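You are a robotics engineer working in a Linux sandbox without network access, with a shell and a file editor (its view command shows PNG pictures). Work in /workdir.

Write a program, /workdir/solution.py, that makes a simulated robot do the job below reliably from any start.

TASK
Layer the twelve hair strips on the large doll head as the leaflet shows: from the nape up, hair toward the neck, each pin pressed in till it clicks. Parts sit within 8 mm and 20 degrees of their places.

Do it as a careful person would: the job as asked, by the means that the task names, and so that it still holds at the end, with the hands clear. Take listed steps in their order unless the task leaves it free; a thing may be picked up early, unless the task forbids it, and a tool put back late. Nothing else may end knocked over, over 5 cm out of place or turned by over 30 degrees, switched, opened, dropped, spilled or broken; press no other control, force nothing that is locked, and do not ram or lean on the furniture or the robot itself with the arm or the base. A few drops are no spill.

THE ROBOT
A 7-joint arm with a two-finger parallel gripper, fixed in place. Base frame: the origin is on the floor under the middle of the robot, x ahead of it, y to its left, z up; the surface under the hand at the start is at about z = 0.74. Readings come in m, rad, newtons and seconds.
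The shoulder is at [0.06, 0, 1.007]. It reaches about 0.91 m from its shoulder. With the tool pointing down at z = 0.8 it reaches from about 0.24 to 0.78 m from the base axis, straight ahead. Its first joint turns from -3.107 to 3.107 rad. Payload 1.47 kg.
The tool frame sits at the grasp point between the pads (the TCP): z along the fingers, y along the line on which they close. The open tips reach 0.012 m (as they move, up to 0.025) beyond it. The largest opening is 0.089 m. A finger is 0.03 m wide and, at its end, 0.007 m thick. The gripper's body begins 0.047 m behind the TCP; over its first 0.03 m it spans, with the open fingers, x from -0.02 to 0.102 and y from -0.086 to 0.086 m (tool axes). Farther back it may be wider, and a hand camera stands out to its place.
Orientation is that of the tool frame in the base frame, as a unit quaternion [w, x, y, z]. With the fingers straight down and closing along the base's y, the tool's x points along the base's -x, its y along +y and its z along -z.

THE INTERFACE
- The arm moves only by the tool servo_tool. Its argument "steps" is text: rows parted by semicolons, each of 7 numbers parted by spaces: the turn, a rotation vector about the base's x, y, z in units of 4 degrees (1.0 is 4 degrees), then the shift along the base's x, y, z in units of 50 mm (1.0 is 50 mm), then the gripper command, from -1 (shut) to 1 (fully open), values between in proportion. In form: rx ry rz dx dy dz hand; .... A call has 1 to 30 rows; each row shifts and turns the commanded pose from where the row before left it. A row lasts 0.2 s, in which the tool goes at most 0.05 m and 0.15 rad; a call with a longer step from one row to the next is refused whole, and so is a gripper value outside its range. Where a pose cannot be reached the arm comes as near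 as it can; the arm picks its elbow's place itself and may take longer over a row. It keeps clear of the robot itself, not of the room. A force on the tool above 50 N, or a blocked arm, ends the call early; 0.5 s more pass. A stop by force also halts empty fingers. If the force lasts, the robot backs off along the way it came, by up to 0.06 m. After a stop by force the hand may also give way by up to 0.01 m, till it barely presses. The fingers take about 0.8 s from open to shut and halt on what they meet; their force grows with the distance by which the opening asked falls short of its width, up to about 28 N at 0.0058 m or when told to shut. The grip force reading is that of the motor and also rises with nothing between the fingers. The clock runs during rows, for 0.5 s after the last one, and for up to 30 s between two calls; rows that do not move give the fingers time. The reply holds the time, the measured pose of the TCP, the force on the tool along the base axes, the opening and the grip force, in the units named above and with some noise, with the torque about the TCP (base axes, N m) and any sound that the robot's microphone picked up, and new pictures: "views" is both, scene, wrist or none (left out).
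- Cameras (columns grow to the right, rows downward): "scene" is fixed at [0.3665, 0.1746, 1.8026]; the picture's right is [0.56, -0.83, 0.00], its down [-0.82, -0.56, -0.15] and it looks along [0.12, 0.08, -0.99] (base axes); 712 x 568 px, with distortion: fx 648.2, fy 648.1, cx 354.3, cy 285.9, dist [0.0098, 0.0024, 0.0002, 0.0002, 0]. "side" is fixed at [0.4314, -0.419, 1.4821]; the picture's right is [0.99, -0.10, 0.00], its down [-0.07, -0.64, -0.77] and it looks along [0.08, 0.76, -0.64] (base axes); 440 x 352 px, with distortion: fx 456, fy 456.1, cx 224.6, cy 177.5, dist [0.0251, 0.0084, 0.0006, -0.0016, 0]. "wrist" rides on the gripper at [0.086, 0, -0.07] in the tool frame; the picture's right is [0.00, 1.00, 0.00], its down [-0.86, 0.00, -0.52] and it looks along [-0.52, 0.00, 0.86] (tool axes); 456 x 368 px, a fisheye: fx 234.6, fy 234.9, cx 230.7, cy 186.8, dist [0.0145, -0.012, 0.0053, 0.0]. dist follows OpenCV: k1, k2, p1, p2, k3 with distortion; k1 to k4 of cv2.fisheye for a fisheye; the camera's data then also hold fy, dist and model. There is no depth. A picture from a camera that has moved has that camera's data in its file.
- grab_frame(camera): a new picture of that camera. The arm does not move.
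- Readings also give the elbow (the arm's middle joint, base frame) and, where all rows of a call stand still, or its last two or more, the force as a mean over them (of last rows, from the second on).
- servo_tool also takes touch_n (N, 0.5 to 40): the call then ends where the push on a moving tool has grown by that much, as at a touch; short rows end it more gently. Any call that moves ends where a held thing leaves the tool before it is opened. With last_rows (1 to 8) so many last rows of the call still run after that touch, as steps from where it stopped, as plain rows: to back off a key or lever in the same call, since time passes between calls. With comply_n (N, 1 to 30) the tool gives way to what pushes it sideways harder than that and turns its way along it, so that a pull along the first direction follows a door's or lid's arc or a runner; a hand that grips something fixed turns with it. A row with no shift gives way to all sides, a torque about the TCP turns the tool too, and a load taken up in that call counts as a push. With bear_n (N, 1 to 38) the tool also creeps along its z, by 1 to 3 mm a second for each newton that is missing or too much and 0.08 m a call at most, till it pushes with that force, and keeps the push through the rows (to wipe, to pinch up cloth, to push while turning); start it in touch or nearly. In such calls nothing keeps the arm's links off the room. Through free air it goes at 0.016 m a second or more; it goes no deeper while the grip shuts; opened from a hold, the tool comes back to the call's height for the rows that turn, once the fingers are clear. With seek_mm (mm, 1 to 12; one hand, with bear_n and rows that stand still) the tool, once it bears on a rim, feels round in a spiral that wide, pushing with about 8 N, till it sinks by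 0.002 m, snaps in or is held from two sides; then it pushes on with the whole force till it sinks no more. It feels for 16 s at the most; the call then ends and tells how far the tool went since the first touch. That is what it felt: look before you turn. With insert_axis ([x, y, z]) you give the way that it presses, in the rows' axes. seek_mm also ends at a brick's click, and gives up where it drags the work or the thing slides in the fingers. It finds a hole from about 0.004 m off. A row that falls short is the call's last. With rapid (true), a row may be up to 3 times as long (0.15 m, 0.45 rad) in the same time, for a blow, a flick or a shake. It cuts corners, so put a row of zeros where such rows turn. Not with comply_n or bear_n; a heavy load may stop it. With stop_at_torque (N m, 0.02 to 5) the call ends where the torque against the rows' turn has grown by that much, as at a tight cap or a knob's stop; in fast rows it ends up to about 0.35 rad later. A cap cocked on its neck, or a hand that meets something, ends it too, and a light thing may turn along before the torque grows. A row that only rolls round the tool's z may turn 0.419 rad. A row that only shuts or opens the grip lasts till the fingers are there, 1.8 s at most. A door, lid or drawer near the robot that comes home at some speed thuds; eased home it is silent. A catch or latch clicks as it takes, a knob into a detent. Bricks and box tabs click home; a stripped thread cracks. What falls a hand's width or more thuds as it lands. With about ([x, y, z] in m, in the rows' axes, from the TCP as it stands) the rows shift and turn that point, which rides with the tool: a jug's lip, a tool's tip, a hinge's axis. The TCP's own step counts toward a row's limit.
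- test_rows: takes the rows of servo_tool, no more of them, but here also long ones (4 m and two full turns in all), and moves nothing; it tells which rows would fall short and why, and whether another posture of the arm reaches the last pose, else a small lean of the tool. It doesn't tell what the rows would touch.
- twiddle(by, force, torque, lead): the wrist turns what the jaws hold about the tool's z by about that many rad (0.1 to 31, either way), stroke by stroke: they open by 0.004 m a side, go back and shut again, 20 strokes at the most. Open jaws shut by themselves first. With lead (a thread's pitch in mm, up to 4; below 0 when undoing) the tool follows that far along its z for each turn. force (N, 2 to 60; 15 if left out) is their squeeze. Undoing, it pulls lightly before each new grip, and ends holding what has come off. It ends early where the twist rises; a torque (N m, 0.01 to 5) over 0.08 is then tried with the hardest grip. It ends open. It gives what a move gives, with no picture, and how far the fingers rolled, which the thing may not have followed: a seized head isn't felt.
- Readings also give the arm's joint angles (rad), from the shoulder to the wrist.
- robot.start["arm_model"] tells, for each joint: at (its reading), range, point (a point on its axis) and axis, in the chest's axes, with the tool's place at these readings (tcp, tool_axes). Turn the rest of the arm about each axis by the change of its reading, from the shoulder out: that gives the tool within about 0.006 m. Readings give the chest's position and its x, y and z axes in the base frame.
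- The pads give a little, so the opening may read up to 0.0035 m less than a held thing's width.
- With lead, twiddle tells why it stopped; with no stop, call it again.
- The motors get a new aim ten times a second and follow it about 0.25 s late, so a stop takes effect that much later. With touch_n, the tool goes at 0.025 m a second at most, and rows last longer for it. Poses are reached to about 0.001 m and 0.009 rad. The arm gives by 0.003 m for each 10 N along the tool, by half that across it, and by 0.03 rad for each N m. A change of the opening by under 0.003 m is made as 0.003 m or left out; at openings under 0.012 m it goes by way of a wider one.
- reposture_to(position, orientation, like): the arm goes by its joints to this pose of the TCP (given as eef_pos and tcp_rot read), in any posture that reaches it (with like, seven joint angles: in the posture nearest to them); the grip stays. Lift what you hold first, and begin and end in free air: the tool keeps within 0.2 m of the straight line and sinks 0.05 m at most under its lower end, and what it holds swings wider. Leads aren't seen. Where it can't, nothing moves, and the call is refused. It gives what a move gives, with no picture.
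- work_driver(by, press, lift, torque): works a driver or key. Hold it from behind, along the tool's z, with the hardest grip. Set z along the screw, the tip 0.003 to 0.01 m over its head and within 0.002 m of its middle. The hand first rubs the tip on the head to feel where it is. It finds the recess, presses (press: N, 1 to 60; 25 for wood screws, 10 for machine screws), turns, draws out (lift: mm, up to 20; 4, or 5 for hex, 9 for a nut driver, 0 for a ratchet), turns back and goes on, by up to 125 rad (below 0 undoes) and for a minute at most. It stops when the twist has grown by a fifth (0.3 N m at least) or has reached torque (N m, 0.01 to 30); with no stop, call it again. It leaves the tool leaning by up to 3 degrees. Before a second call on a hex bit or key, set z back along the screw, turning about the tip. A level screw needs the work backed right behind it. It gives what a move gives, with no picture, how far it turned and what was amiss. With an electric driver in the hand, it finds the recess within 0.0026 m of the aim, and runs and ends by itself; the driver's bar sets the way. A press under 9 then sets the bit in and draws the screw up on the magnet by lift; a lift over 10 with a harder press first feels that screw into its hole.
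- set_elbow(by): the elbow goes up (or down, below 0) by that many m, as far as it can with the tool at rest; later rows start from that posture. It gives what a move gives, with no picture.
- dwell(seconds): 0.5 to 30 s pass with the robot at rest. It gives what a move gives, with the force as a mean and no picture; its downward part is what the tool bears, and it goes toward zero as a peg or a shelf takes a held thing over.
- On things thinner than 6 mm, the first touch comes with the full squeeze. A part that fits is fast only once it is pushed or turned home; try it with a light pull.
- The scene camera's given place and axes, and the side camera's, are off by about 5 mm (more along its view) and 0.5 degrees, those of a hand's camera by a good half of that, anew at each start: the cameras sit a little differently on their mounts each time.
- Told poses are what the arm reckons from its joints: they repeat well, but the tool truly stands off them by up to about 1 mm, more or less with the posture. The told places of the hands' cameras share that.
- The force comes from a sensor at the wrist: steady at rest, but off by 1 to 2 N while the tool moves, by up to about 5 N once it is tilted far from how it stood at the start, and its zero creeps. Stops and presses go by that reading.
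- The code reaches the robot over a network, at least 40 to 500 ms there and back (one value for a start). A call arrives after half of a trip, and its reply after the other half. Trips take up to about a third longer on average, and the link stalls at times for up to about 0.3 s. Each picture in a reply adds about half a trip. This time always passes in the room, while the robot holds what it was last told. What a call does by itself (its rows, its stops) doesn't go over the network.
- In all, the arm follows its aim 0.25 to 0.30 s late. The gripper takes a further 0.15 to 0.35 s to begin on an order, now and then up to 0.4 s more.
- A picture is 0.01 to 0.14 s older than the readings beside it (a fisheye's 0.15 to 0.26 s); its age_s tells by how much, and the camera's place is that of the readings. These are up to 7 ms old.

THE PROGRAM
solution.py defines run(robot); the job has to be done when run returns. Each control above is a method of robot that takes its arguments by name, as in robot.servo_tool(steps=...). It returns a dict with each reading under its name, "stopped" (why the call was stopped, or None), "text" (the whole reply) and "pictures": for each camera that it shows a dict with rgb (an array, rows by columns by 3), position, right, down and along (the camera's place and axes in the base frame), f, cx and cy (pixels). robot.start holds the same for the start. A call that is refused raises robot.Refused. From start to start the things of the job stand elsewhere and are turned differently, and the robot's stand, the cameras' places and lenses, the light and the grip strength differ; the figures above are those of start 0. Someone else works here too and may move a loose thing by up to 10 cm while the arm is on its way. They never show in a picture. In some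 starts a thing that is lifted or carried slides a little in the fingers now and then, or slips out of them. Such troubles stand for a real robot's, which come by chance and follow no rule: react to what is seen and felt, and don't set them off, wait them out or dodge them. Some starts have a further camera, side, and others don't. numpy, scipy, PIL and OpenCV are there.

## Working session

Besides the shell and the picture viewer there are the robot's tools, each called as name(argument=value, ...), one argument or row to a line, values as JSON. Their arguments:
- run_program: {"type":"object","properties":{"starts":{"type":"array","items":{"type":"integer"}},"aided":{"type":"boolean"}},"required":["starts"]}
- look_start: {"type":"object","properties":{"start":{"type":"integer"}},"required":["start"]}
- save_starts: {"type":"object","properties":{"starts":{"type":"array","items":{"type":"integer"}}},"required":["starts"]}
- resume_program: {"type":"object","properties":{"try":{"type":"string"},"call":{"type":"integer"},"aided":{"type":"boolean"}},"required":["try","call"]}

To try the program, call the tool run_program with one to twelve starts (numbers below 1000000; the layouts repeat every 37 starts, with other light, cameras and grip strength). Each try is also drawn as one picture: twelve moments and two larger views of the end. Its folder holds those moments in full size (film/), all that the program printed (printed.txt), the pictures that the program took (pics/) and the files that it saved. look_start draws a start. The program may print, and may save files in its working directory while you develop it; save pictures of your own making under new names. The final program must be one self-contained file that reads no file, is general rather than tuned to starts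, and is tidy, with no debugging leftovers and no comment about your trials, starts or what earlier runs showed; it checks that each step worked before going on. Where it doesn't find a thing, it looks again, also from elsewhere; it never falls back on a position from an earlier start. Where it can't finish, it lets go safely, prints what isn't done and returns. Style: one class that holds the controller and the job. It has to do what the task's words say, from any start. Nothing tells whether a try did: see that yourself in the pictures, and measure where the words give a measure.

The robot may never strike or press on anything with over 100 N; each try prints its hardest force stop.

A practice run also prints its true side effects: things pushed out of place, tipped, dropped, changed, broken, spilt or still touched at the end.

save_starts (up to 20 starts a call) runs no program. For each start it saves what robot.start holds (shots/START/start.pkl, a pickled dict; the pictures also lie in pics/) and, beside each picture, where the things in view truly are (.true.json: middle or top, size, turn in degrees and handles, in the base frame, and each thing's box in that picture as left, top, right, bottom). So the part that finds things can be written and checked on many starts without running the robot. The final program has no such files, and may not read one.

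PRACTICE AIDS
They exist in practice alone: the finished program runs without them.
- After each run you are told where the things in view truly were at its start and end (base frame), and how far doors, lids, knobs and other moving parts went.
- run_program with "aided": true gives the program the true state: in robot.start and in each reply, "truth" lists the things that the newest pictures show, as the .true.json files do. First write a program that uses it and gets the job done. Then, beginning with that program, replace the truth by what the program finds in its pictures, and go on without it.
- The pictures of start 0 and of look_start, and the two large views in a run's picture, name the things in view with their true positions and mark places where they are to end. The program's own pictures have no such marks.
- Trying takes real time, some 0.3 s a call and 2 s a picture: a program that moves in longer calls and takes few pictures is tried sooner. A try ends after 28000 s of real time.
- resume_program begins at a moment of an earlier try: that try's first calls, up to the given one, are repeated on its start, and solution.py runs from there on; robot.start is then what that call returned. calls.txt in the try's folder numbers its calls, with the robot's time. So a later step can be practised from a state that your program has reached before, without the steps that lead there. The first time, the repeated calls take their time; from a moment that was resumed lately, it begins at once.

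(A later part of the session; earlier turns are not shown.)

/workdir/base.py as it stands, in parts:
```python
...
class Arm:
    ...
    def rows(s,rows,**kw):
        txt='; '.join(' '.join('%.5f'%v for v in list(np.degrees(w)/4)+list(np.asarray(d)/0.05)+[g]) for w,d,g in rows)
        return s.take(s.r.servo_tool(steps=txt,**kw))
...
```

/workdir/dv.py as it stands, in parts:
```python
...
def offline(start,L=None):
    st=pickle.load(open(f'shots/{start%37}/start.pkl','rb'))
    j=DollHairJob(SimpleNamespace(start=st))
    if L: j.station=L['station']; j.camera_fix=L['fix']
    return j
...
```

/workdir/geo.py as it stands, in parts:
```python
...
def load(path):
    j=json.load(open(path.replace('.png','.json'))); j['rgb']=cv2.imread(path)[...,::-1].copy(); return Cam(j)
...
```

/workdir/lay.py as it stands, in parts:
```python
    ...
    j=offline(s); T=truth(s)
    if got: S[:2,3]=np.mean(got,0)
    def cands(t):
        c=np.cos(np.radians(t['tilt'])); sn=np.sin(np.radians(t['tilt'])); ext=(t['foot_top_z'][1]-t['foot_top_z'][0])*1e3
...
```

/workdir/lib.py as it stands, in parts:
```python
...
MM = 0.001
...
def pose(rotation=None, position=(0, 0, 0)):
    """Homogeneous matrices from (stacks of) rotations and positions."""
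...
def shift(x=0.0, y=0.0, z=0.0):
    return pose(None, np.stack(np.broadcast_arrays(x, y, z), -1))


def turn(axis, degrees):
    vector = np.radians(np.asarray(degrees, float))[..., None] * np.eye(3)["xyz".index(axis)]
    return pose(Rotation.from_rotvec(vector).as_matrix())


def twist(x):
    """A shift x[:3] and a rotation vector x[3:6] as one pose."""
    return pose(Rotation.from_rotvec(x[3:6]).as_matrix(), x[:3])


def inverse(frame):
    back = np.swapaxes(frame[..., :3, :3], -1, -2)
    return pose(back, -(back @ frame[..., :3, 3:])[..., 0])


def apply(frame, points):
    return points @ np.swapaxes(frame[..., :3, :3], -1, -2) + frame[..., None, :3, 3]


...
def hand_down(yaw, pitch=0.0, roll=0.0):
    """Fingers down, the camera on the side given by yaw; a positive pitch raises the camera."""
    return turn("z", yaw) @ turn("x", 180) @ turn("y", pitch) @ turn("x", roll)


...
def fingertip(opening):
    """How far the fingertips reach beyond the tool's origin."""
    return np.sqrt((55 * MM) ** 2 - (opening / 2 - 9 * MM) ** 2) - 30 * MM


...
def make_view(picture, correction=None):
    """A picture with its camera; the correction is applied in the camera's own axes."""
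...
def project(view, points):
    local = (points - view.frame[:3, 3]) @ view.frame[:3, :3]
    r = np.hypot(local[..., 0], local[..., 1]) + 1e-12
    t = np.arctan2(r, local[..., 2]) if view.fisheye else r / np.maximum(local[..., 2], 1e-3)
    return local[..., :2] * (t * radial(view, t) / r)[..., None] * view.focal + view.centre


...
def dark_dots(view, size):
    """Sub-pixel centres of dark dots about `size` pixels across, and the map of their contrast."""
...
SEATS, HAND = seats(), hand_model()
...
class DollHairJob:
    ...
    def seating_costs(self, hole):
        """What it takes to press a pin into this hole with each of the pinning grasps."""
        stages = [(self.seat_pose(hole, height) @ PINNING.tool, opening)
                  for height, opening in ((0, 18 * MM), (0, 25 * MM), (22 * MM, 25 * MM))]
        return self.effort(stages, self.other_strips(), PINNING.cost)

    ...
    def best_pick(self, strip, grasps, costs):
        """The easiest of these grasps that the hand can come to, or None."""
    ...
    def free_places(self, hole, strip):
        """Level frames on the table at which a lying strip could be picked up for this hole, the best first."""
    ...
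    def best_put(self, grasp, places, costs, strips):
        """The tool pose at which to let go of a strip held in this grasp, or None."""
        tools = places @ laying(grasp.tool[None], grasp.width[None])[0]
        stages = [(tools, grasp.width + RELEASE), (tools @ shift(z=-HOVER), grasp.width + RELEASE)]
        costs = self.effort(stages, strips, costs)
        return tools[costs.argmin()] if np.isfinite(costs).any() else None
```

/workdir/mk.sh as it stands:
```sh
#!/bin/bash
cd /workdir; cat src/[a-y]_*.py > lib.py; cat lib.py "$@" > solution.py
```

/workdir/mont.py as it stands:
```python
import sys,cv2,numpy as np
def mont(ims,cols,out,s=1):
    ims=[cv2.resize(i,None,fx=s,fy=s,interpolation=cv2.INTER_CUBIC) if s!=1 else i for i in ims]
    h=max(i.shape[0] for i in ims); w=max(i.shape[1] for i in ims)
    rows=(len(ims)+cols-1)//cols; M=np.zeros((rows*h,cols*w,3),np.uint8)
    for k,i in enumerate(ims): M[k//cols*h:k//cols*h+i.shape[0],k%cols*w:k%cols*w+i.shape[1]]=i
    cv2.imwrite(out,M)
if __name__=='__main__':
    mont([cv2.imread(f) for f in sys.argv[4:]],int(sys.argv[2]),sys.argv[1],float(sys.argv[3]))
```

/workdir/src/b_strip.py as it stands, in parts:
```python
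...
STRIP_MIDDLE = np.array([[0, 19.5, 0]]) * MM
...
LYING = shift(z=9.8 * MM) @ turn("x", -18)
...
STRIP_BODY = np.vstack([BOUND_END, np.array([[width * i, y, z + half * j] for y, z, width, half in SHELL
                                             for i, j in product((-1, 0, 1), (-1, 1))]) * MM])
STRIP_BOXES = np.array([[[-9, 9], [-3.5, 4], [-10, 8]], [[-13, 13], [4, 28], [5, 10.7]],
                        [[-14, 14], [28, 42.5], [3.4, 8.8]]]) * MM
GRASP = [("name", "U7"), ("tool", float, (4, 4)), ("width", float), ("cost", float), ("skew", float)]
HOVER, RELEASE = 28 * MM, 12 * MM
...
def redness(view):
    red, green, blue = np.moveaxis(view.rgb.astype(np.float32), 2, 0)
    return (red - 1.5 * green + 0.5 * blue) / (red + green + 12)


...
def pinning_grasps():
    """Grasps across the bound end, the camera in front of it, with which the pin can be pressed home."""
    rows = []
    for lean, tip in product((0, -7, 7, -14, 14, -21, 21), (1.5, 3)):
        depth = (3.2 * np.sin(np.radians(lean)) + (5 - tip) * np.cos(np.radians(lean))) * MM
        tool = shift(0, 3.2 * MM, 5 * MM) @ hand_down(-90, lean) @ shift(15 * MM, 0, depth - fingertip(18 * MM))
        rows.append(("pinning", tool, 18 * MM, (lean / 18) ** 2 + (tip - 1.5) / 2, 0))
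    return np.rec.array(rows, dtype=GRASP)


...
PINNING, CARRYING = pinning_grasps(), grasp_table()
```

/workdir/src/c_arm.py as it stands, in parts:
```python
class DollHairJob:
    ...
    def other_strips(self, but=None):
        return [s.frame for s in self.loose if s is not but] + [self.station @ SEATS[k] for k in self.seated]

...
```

```bash
cd /workdir; python3 - <<'EOF'
s=open('src/b_strip.py').read()
a=s.index("    for lean, tip in product("); b=s.index("    return np.rec.array(rows, dtype=GRASP)",a)
s=s[:a]+'''    for lean, corner in product(range(-14, 43, 7), (1.3, 2.8)):
        height = np.interp(lean, (-14, 14), (4.5, 7.3))
        depth = (height - corner + lean / 40) * MM / np.cos(np.radians(lean))
        tool = shift(0, 3.2 * MM, height * MM) @ hand_down(-90, lean) @ shift(15 * MM, 0, depth - fingertip(18 * MM))
        rows.append(("pinning", tool, 18 * MM, (lean / 20) ** 2 + (corner - 1.3) / 2, 0))
'''+s[b:]
a=s.index("STRIP_BOXES = "); b=s.index("GRASP = [")
s=s[:a]+'''STRIP_BOXES = np.array([[[-2, 2], [-2, 2], [-10, 0]], [[-9, 9], [-3.5, 5], [0, 8]], [[-11, 11], [5, 12], [5, 9.5]],
                        [[-13, 13], [12, 28], [6.5, 10.7]], [[-14, 14], [28, 42.5], [3.4, 8.8]]]) * MM
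'''+s[b:]
open('src/b_strip.py','w').write(s)
EOF
./mk.sh; cat > t16.py <<'EOF'
from dv import *
import time
lay=pickle.load(open('lay.pkl','rb'))
def lean(g): return np.degrees(np.arctan2(-g.tool[1,2],-g.tool[2,2]))
for s in map(int,sys.argv[1:]):
    t0=time.time(); j=offline(s); j.station=lay[s]['station']; j.loose=[SimpleNamespace(frame=f,t=t) for f,t in zip(lay[s]['strips'],lay[s]['T'])]; out=[]
    for k in range(12):
        seat=j.seating_costs(k)
        for att in range(5):
            plans=[p for p in (j.best_pick(st,PINNING,seat) for st in j.loose) if p]
            if plans:
                p=min(plans,key=lambda p:p.cost); out.append('%d:%.0f/%.1f'%(k,lean(p.grasp),p.cost)); j.loose=[x for x in j.loose if x is not p.strip]; j.seated.append(k); break
            plans=[p for p in (j.best_pick(st,CARRYING,CARRYING.cost) for st in j.loose) if p]
            if not plans: break
            p=min(plans,key=lambda p:p.cost)
            places,costs=j.free_places(k,p.strip); tool=j.best_put(p.grasp,places[:300],costs[:300],j.other_strips(p.strip))
            if tool is None: out.append('NOPUT'); break
            F=tool@inverse(p.grasp.tool); tilt=np.degrees(np.arccos(F[2,2]))
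            out.append('\n     (T%d %s sk%.0f c%.1f op%.0f ->%.0f n%d)'%(p.strip.t['tilt'],p.grasp.name,p.grasp.skew,p.cost,p.opening/MM-p.grasp.width/MM,tilt,len(places)))
            c=apply(F,STRIP_MIDDLE)[0]; yaw=np.degrees(np.arctan2(-F[0,1],F[1,1])); base=shift(c[0],c[1],0.74)@turn('z',yaw)@shift(y=-0.019)
            if tilt<25: p.strip.frame=base@LYING; p.strip.t=dict(tilt=18)
            else:
                R=turn('y',-74.5*np.sign(F[2,0]))@turn('x',6); R=shift(z=-apply(R,STRIP_BODY)[:,2].min())@R; p.strip.frame=base@R; p.strip.t=dict(tilt=74)
        if len(j.seated)<=k:
            out.append('\n   FAIL '+str([(x.t['tilt'],(apply(inverse(j.station)@x.frame,STRIP_MIDDLE)[0]*1e3).round().tolist(),round(float(np.hypot(x.frame[0,3]-0.06,x.frame[1,3])),2)) for x in j.loose])); break
    print('L%d %.0fs'%(s,time.time()-t0),' '.join(out),flush=True)
EOF
export OMP_NUM_THREADS=1 OPENBLAS_NUM_THREADS=1; (python3 t16.py 0 1 2 3 4 5 6 7 8 > o1.txt 2>&1 &  python3 t16.py 18 19 20 21 22 23 24 25 26 > o2.txt 2>&1; wait); cat o1.txt o2.txt
```

```text
L0 55s 0:0/0.0 1:-7/0.7 2:-14/1.6 3:0/1.9 4:21/2.2 5:21/2.9 6:28/4.6 
     (T18 end sk0 c0.2 op10 ->9 n642) 7:0/0.0 
     (T23 end sk0 c1.3 op10 ->9 n642) 8:0/0.0 
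     (T34 end sk14 c2.8 op10 ->9 n444) 9:21/1.2 
     (T47 length sk0 c4.0 op6 ->12 n639) 10:7/0.1 
   FAIL [(18, [169.0, -191.0, 4.0], 0.77)]
L1 44s 0:0/0.0 1:7/0.2 2:7/0.2 3:-7/0.6 4:7/1.0 5:-7/1.2 6:28/3.0 
     (T18 end sk14 c3.9 op10 ->9 n490) 7:0/0.0 
     (T18 end sk28 c6.0 op10 ->9 n539) 8:0/0.0 
     (T47 length sk28 c8.1 op10 ->9 n506) 9:14/0.6 
   FAIL [(60, [118.0, -181.0, 10.0], 0.66), (18, [69.0, -72.0, 4.0], 0.59)]
L2 40s 0:0/0.0 1:7/0.2 2:0/0.2 3:0/0.0 4:7/0.3 5:0/0.3 6:21/1.2 7:21/3.9 8:21/4.2 
     (T18 end sk0 c0.1 op10 ->9 n673) 9:14/0.7 
     (T18 end sk0 c1.7 op10 ->9 n807) 10:0/0.0 
     (T41 length sk0 c4.1 op10 ->9 n807) 11:0/0.0
L3 76s 0:7/0.2 1:14/0.6 2:-7/1.0 3:-7/1.5 4:-7/2.3 5:0/3.0 
     (T18 end sk0 c0.1 op10 ->9 n328) 6:0/0.0 
     (T18 end sk14 c1.8 op10 ->9 n328) 7:0/0.0 
     (T18 hair sk0 c1.9 op10 ->9 n462) 8:0/0.0 
     (T47 length sk28 c9.1 op10 ->10 n282) 9:28/2.2 
     (T51 faces sk14 c9.9 op10 ->49 n402) 
     (T74 length sk0 c2.5 op10 ->13 n402) 10:14/0.6 
     (T18 end sk28 c11.4 op10 ->27 n402) 
     (T74 length sk28 c6.7 op10 ->10 n402) 11:14/0.9
L4 41s 0:0/0.0 1:7/0.2 2:7/0.2 3:0/0.0 4:0/0.1 5:0/0.1 6:-7/0.3 7:35/3.8 8:21/4.7 
     (T48 length sk0 c2.1 op10 ->9 n859) 9:0/0.0 
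     (T53 length sk28 c7.4 op10 ->9 n854) 10:0/0.0 
     (T18 end sk28 c10.3 op10 ->27 n854) 
     (T74 length sk0 c3.2 op10 ->12 n854) 11:0/0.0
L5 31s 0:0/0.0 1:7/0.2 2:0/0.2 3:0/0.0 4:0/0.1 5:14/0.8 6:0/0.8 7:-14/1.6 8:21/3.9 9:21/4.1 
     (T36 length sk0 c2.2 op10 ->9 n880) 10:0/0.0 
     (T18 end sk14 c4.0 op6 ->9 n881) 11:0/0.0
L6 66s 0:0/0.0 1:7/0.2 2:0/0.2 3:21/1.2 4:-14/1.6 5:28/3.3 
     (T18 end sk0 c0.1 op10 ->9 n330) 6:0/0.0 
     (T18 end sk0 c0.2 op10 ->9 n501) 7:0/0.0 
     (T18 end sk0 c1.8 op10 ->9 n502) 8:0/0.0 
     (T45 length sk0 c2.6 op10 ->9 n342) 9:28/2.2 
     (T18 end sk28 c6.0 op10 ->9 n550) 10:7/0.1 
     (T65 faces sk28 c10.9 op10 ->36 n613) 
     (T74 length sk0 c3.3 op10 ->12 n613) 11:7/0.1
L7 56s 0:0/0.0 1:7/0.2 2:7/0.2 3:7/0.2 4:0/1.6 5:-7/0.3 6:28/2.2 7:35/4.3 
     (T18 hair sk0 c1.7 op10 ->9 n790) 8:0/0.0 
     (T18 end sk14 c3.7 op6 ->9 n749) 9:7/0.2 
     (T2 end sk28 c5.4 op10 ->9 n788) 10:0/0.0 
     (T47 faces sk14 c12.0 op6 ->48 n836) 
     (T74 length sk14 c6.5 op10 ->11 n836) 11:0/0.0
L8 36s 0:0/0.0 1:7/0.2 2:0/0.2 3:0/0.0 4:7/0.2 5:0/0.2 6:14/0.7 7:14/1.3 8:28/2.3 9:42/7.1 
     (T18 end sk0 c3.8 op6 ->9 n912) 10:0/0.0 
     (T171 end sk0 c13.4 op10 ->120 n912) 
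     (T74 length sk0 c3.2 op10 ->12 n912) 11:0/0.0
L18 56s 0:0/0.0 1:7/0.2 2:14/1.0 3:-7/1.0 4:7/1.4 
     (T18 end sk0 c0.2 op10 ->9 n207) 5:0/0.1 
     (T18 end sk14 c1.8 op10 ->9 n247) 6:0/0.0 NOPUT 
   FAIL [(18, [136.0, 211.0, 4.0], 0.83), (47, [14.0, 93.0, 8.0], 0.67), (47, [-115.0, 134.0, 8.0], 0.56), (47, [-121.0, -56.0, 8.0], 0.45), (47, [182.0, -86.0, 8.0], 0.76)]
L19 86s 0:0/0.1 1:0/0.3 2:-7/0.5 3:0/1.5 
     (T18 end sk0 c1.0 op6 ->9 n430) 4:0/0.1 
     (T18 end sk0 c1.1 op10 ->9 n441) 5:0/0.1 
     (T18 end sk0 c1.3 op10 ->9 n471) 6:0/0.0 
     (T18 end sk0 c1.5 op10 ->9 n512) 7:0/0.0 
     (T171 length sk0 c11.7 op10 ->119 n512) 
     (T74 length sk0 c3.8 op10 ->12 n512) 8:0/0.0 
   FAIL [(2, [223.0, 154.0, 16.0], 0.8), (18, [214.0, 220.0, 4.0], 0.83), (2, [223.0, -134.0, 16.0], 0.77)]
L20 57s 0:0/0.0 1:7/0.2 2:7/0.2 3:0/0.0 4:7/0.4 5:14/0.6 6:7/1.9 
     (T18 end sk14 c2.5 op10 ->9 n864) 7:0/0.0 
     (T18 end sk14 c2.7 op10 ->9 n881) 8:0/0.0 
     (T18 end sk14 c3.9 op10 ->9 n881) 9:0/0.0 
     (T18 end sk28 c6.9 op10 ->9 n880) 10:0/0.0 
     (T47 length sk28 c12.1 op6 ->29 n880) 
     (T74 length sk14 c6.0 op10 ->11 n880) 11:0/0.0
L21 62s 0:0/0.0 1:0/0.2 2:14/0.7 3:-14/2.8 4:21/3.9 
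     (T18 end sk0 c0.2 op10 ->9 n292) 5:0/0.1 
     (T18 end sk0 c0.3 op10 ->9 n409) 6:7/0.5 
     (T18 end sk0 c1.3 op10 ->9 n379) 7:0/0.0 
     (T18 end sk0 c1.7 op10 ->9 n380) 8:0/0.0 
     (T2 hair sk0 c3.4 op10 ->9 n227) 9:35/3.9 
   FAIL [(18, [-34.0, 192.0, 4.0], 0.53), (47, [203.0, -193.0, 8.0], 0.84)]
L22 31s 0:0/0.0 1:7/0.2 2:0/0.2 3:-7/0.3 4:0/0.8 5:0/0.9 6:21/1.2 7:21/1.4 8:28/3.0 9:42/8.3 
     (T18 end sk14 c4.9 op10 ->9 n861) 10:0/0.0 
     (T6 end sk14 c5.8 op6 ->9 n890) 11:0/0.0
L23 38s 0:0/0.0 1:7/0.2 2:-7/0.9 3:-14/2.2 4:28/2.2 5:-7/2.3 6:28/4.4 7:-14/4.6 
     (T18 end sk0 c1.3 op10 ->9 n460) 8:0/0.0 
     (T18 end sk14 c3.4 op10 ->9 n349) 9:28/2.7 
   FAIL [(6, [175.0, 120.0, 14.0], 0.67), (47, [164.0, -92.0, 8.0], 0.72)]
L24 86s 0:0/0.0 1:7/0.2 2:7/0.2 3:0/0.0 4:0/1.2 
     (T18 end sk0 c0.8 op6 ->9 n128) 5:0/0.1 
     (T18 end sk0 c1.1 op10 ->9 n173) 6:0/0.0 
     (T18 hair sk0 c2.0 op10 ->9 n197) 7:0/0.0 
     (T18 hair sk14 c3.3 op10 ->9 n314) 8:7/0.1 
     (T18 end sk28 c4.5 op10 ->9 n206) 9:21/1.3 
     (T171 hair sk0 c14.3 op10 ->130 n305) 
     (T74 length sk0 c5.9 op10 ->17 n305) 10:14/1.0 
   FAIL [(58, [5.0, -99.0, 10.0], 0.6)]
L25 41s 0:0/0.0 1:7/0.2 2:7/0.2 3:0/0.0 4:7/0.2 5:7/0.6 6:7/3.5 7:28/3.5 
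     (T18 end sk0 c1.2 op10 ->9 n591) 8:0/0.0 
     (T6 hair sk0 c3.2 op10 ->9 n503) 9:14/0.6 
     (T18 hair sk14 c4.8 op10 ->9 n656) 10:7/0.1 
     (T18 end sk14 c4.9 op10 ->9 n656) 11:7/0.1
L26 43s 0:0/0.0 1:7/0.2 2:7/0.2 3:0/0.1 4:0/0.7 5:-14/2.1 6:7/2.5 
     (T1 end sk0 c1.2 op10 ->9 n609) 7:0/0.0 
     (T18 end sk0 c2.3 op10 ->9 n609) 8:0/0.0 
     (T18 end sk14 c2.8 op10 ->9 n610) 9:0/0.1 
     (T18 end sk0 c3.9 op6 ->9 n685) 10:0/0.0 
   FAIL [(18, [54.0, -76.0, 4.0], 0.54)]
```

```bash
cd /workdir; cat > t17.py <<'EOF'
from dv import *
import time
lay=pickle.load(open('lay.pkl','rb')); res={}
for s in range(int(sys.argv[1]),37,2):
    j=offline(s); j.station=lay[s]['station']; j.seated=list(range(9))
    for n,(f,t) in enumerate(zip(lay[s]['strips'],lay[s]['T'])):
        st=SimpleNamespace(frame=f); j.loose=[st]
        p=j.best_pick(st,PINNING,PINNING.cost)
        if p is None or p.cost>3: p=j.best_pick(st,CARRYING,CARRYING.cost)
        res[s,n]=None if p is None else (p.grasp.name,p.grasp.skew,p.cost)
        if p is None or p.grasp.skew>14 or p.grasp.name=='faces':
            F=inverse(j.station)@f
            print(s,n,'tilt',t['tilt'],(apply(F,STRIP_MIDDLE)[0]*1e3).round(),'hair %.0f'%np.degrees(np.arctan2(F[1,1],F[0,1])),'up',F[2,:2].round(2),'r %.2f'%np.hypot(f[0,3]-0.06,f[1,3]),res[s,n] and '%s %d %.1f'%res[s,n],flush=True)
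pickle.dump(res,open('res%s.pkl'%sys.argv[1],'wb'))
EOF
export OMP_NUM_THREADS=1 OPENBLAS_NUM_THREADS=1; time (python3 t17.py 0 > o1.txt 2>&1 &  python3 t17.py 1 > o2.txt 2>&1; wait); cat o1.txt o2.txt | sort -n | grep None;  cat o1.txt o2.txt | grep -v None | wc -l
```

```text
0 9 tilt 18 [ 169. -191.    4.] hair -166 up [ 0.   -0.31] r 0.77 None
1 11 tilt 18 [ 69. -72.   4.] hair 27 up [ 0.   -0.31] r 0.59 None
1 6 tilt 60 [ 118. -181.   10.] hair 15 up [-0.86  0.06] r 0.66 None
9 2 tilt 18 [38. 90.  4.] hair -8 up [ 0.   -0.31] r 0.49 None
10 4 tilt 18 [-41.  95.   4.] hair -179 up [ 0.   -0.31] r 0.46 None
10 9 tilt 47 [ -59. -180.    8.] hair 12 up [-0.73  0.03] r 0.53 None
12 11 tilt 47 [ -53. -101.    8.] hair -162 up [-0.73  0.03] r 0.53 None
15 8 tilt 2 [ -20. -105.   11.] hair -27 up [-0.03  0.01] r 0.47 None
17 2 tilt 2 [-18. 106.  11.] hair 22 up [0.03 0.01] r 0.45 None
18 0 tilt 18 [136. 211.   4.] hair -59 up [ 0.   -0.31] r 0.83 None
18 11 tilt 47 [182. -86.   8.] hair -104 up [-0.73  0.03] r 0.76 None
18 4 tilt 47 [14. 93.  8.] hair 143 up [0.73 0.03] r 0.67 None
19 0 tilt 2 [223. 154.  16.] hair 90 up [0.03 0.02] r 0.80 None
19 11 tilt 2 [ 223. -134.   16.] hair -90 up [-0.02  0.03] r 0.77 None
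19 2 tilt 18 [214. 220.   4.] hair -87 up [ 0.   -0.31] r 0.83 None
21 0 tilt 18 [-34. 192.   4.] hair 165 up [ 0.   -0.31] r 0.53 None
21 11 tilt 47 [ 203. -193.    8.] hair 20 up [-0.73  0.03] r 0.84 None
23 11 tilt 47 [164. -92.   8.] hair -29 up [0.73 0.03] r 0.72 None
23 9 tilt 6 [175. 120.  14.] hair -15 up [ 0.06 -0.09] r 0.67 None
24 4 tilt 58 [  5. -99.  10.] hair -147 up [-0.85  0.03] r 0.60 None
26 0 tilt 18 [ 54. -76.   4.] hair 31 up [ 0.   -0.31] r 0.54 None
27 0 tilt 47 [132. 105.   8.] hair 167 up [0.73 0.03] r 0.62 None
27 2 tilt 47 [-80.  92.   8.] hair 145 up [0.73 0.03] r 0.42 None
28 10 tilt 18 [ -1. -95.   4.] hair 8 up [ 0.   -0.31] r 0.49 None
28 7 tilt 171 [-54.  84.  11.] hair 161 up [0.   0.16] r 0.43 None
29 4 tilt 18 [  4. -93.   4.] hair 160 up [ 0.   -0.31] r 0.58 None
30 6 tilt 18 [64. 89.  4.] hair -20 up [ 0.   -0.31] r 0.57 None
30 7 tilt 18 [90. 17.  4.] hair -66 up [ 0.   -0.31] r 0.61 None
31 10 tilt 47 [  44. -196.    8.] hair 56 up [-0.73  0.03] r 0.55 None
31 7 tilt 47 [202. -89.   8.] hair -50 up [0.73 0.03] r 0.71 None
35 1 tilt 53 [195. 102.   9.] hair 22 up [-0.8   0.03] r 0.61 None
36 0 tilt 18 [-55.  83.   4.] hair -162 up [ 0.   -0.31] r 0.43 None
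36 7 tilt 18 [ 79. -59.   4.] hair 36 up [ 0.   -0.31] r 0.55 None
20
real	2m47.589s
user	5m21.398s
sys	0m0.654s
```

```bash
cd /workdir; python3 - <<'EOF'
s=open('lay.py').read()
s=s.replace("""    if got: S[:2,3]=np.mean(got,0)
""","""    old=np.mean(got,0) if got else None
    v=make_view(j.robot.start['pictures']['scene']); m=(redness(v)>0.19).astype(np.uint8); n,lab,stt,cen=cv2.connectedComponentsWithStats(m)
    cen=cen[(stt[:,4]>150)&(stt[:,4]<1100)]; A=[];B=[]
    for t in T:
        if t['tilt']>19: continue
        c=(pose(None,t['centre'])@turn('z',t['yaw']+180)@turn('x',-t['tilt']*(t['tilt']>10))@shift(0,0.0025,0.006))[:3,3]; p=project(v,c); k=np.linalg.norm(cen-p,axis=1).argmin()
        if np.linalg.norm(cen[k]-p)<16: A.append(c);B.append(cen[k])
    A=np.array(A);B=np.array(B); told=v.frame.copy()
    def f(x):
        v.frame=told@twist(x[:6]); G=shift(x[6],x[7])@S
        return np.r_[(project(v,A)-B).ravel(),x[:3]/0.006,x[3:6]/0.009,(3*(project(v,apply(G,SEATS[:,:3,3]))[ok]-seen)).ravel()]
    dd=dark_dots(v,3)[0]; best=None
    for dx in np.arange(-30,31,2)*MM:
        for dy in np.arange(-30,31,2)*MM:
            miss,near=cKDTree(dd).query(project(v,apply(shift(dx,dy)@S,SEATS[:,:3,3]))) if False else (np.linalg.norm(project(v,apply(shift(dx,dy)@S,SEATS[:,:3,3]))[:,None]-dd,axis=2).min(1),None)
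            sc=np.minimum(miss,3).sum()
            if best is None or sc<best[0]: best=(sc,dx,dy)
    D=np.linalg.norm(project(v,apply(shift(*best[1:])@S,SEATS[:,:3,3]))[:,None]-dd,axis=2); ok=D.min(1)<2.5; seen=dd[D.argmin(1)][ok]
    x=least_squares(f,np.r_[np.zeros(6),best[1:]],x_scale=0.005,loss='soft_l1').x; S=shift(x[6],x[7])@S
    print('   ',len(A),ok.sum(),x[6:]*1e3,None if old is None else (old-S[:2,3])*1e3)
    got=[1]
""")
open('lay.py','w').write(s)
EOF
python3 lay.py | paste - - | cut -c1-150; python3 -c "
from dv import *
lay=pickle.load(open('lay.pkl','rb'))
for s,l in lay.items():
    for f,t in zip(l['strips'],l['T']):
        if t['centre'][2]<0.742 or t['centre'][2]>0.7545: print(s,t['tilt'],t['centre'][2],((inverse(l['station'])@f)[:3,3]*1e3).round(1))
"
```

```text
    9 12 [1.181  1.0283] None	0 1 12 r 0.53 [(2, 5)]
    10 12 [-2.2553 -6.8848] None	1 1 12 r 0.52 []
    10 12 [ 4.3166 14.3885] None	2 1 12 r 0.50 []
    9 12 [-7.927   6.6143] None	3 1 12 r 0.57 []
    10 12 [2.9519 6.729 ] None	4 1 12 r 0.47 []
    11 12 [  3.6324 -13.0205] None	5 1 12 r 0.40 [(2, 5)]
    10 12 [0.8226 0.2102] None	6 1 12 r 0.54 [(65, 4)]
    11 12 [-6.5188 -1.1779] None	7 1 12 r 0.48 []
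    11 12 [7.9205 4.9414] [-0.5551  1.3822]	8 1 12 r 0.40 []
    11 12 [-6.0904  2.6313] None	9 1 12 r 0.49 [(2, 5)]
    10 12 [-8.4432 -5.1191] None	10 1 12 r 0.49 [(2, 5)]
    11 12 [ 2.2476 -3.5045] None	11 1 12 r 0.57 []
    10 12 [11.0989 -3.9864] None	12 1 12 r 0.51 []
    10 12 [-9.5348  1.3144] None	13 1 12 r 0.51 [(18, 4), (2, 5)]
    12 12 [-2.5085 -2.3185] [-2.0161 -0.1587]	14 1 12 r 0.48 [(2, 5), (2, 5)]
    8 12 [4.3292 4.0945] None	15 1 12 r 0.48 []
    10 12 [-4.0661  1.8627] None	16 1 12 r 0.52 []
    11 12 [-6.4141  4.7913] None	17 1 12 r 0.51 []
    7 12 [1.1319 1.6373] [-2.2458  0.1139]	18 1 12 r 0.60 []
    11 12 [-4.2549  9.6092] None	19 1 12 r 0.57 [(2, 5), (2, 5)]
    11 12 [ 4.0725 -3.2698] [-1.2589 -1.5506]	20 1 12 r 0.42 []
    11 12 [ 1.3584 -7.1269] None	21 1 12 r 0.59 []
    11 12 [-2.5702 -2.6727] None	22 1 12 r 0.42 [(2, 5)]
    11 12 [13.4151 -2.0429] None	23 1 12 r 0.56 []
    10 12 [-16.2009  -2.8461] None	24 1 12 r 0.58 []
    11 12 [0.5059 3.2864] None	25 1 12 r 0.52 [(21, 7)]
    9 12 [-2.4494  6.3796] None	26 1 12 r 0.51 [(2, 5)]
    8 12 [-4.7601  8.9513] None	27 1 12 r 0.52 []
    10 12 [ 6.2346 -2.625 ] None	28 1 12 r 0.48 [(2, 5)]
    11 12 [ 4.5068 -0.19  ] None	29 1 12 r 0.50 [(2, 5)]
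    10 12 [-2.507  -1.5659] None	30 1 12 r 0.53 []
    9 12 [ 4.1466 -0.0804] [-0.5655 -0.943 ]	31 1 12 r 0.54 []
    9 12 [ 1.9364 -7.4702] None	32 1 12 r 0.57 []
    11 12 [-9.2836 11.0738] [-0.6517 -0.2944]	33 1 12 r 0.54 []
    8 12 [-2.6064 -1.6896] None	34 1 12 r 0.43 []
    9 12 [-6.7263  3.8289] None	35 1 12 r 0.47 [(42, 12)]
    11 12 [-1.4762 -1.2393] None	36 1 12 r 0.47 [(2, 5)]
0 2 0.756 [ 36.5 125.3  15.8]
5 2 0.756 [204.2 125.5  15.8]
5 36 0.755 [ 23.4 102.2   8.3]
6 45 0.755 [148.5  86.9   7.5]
9 2 0.756 [ 36.7 124.1  15.8]
10 2 0.756 [ 205.7 -124.7   15.8]
12 45 0.755 [171.  194.1   8.3]
13 2 0.756 [ 35.9 126.   15.8]
14 2 0.756 [ 92.9 125.9  15.8]
14 6 0.74 [ 175.1 -223.8    1.4]
14 2 0.756 [ 204.6 -123.6   15.8]
15 6 0.74 [  80.  -224.1    1.4]
18 6 0.74 [ 170.4 -224.     1.4]
19 2 0.756 [205.4 125.   15.8]
19 2 0.756 [ 205.4 -124.5   15.8]
22 2 0.756 [ 204.9 -125.3   15.8]
24 6 0.74 [  20.6 -225.2    1.4]
26 2 0.756 [ 147.8 -123.7   15.8]
28 2 0.756 [-75.8 125.5  15.8]
29 2 0.756 [-75.7 124.3  15.8]
30 6 0.74 [  45.1 -226.2    1.4]
32 45 0.755 [  40.2 -183.8    8.3]
36 2 0.756 [  37.5 -124.9   15.8]
```

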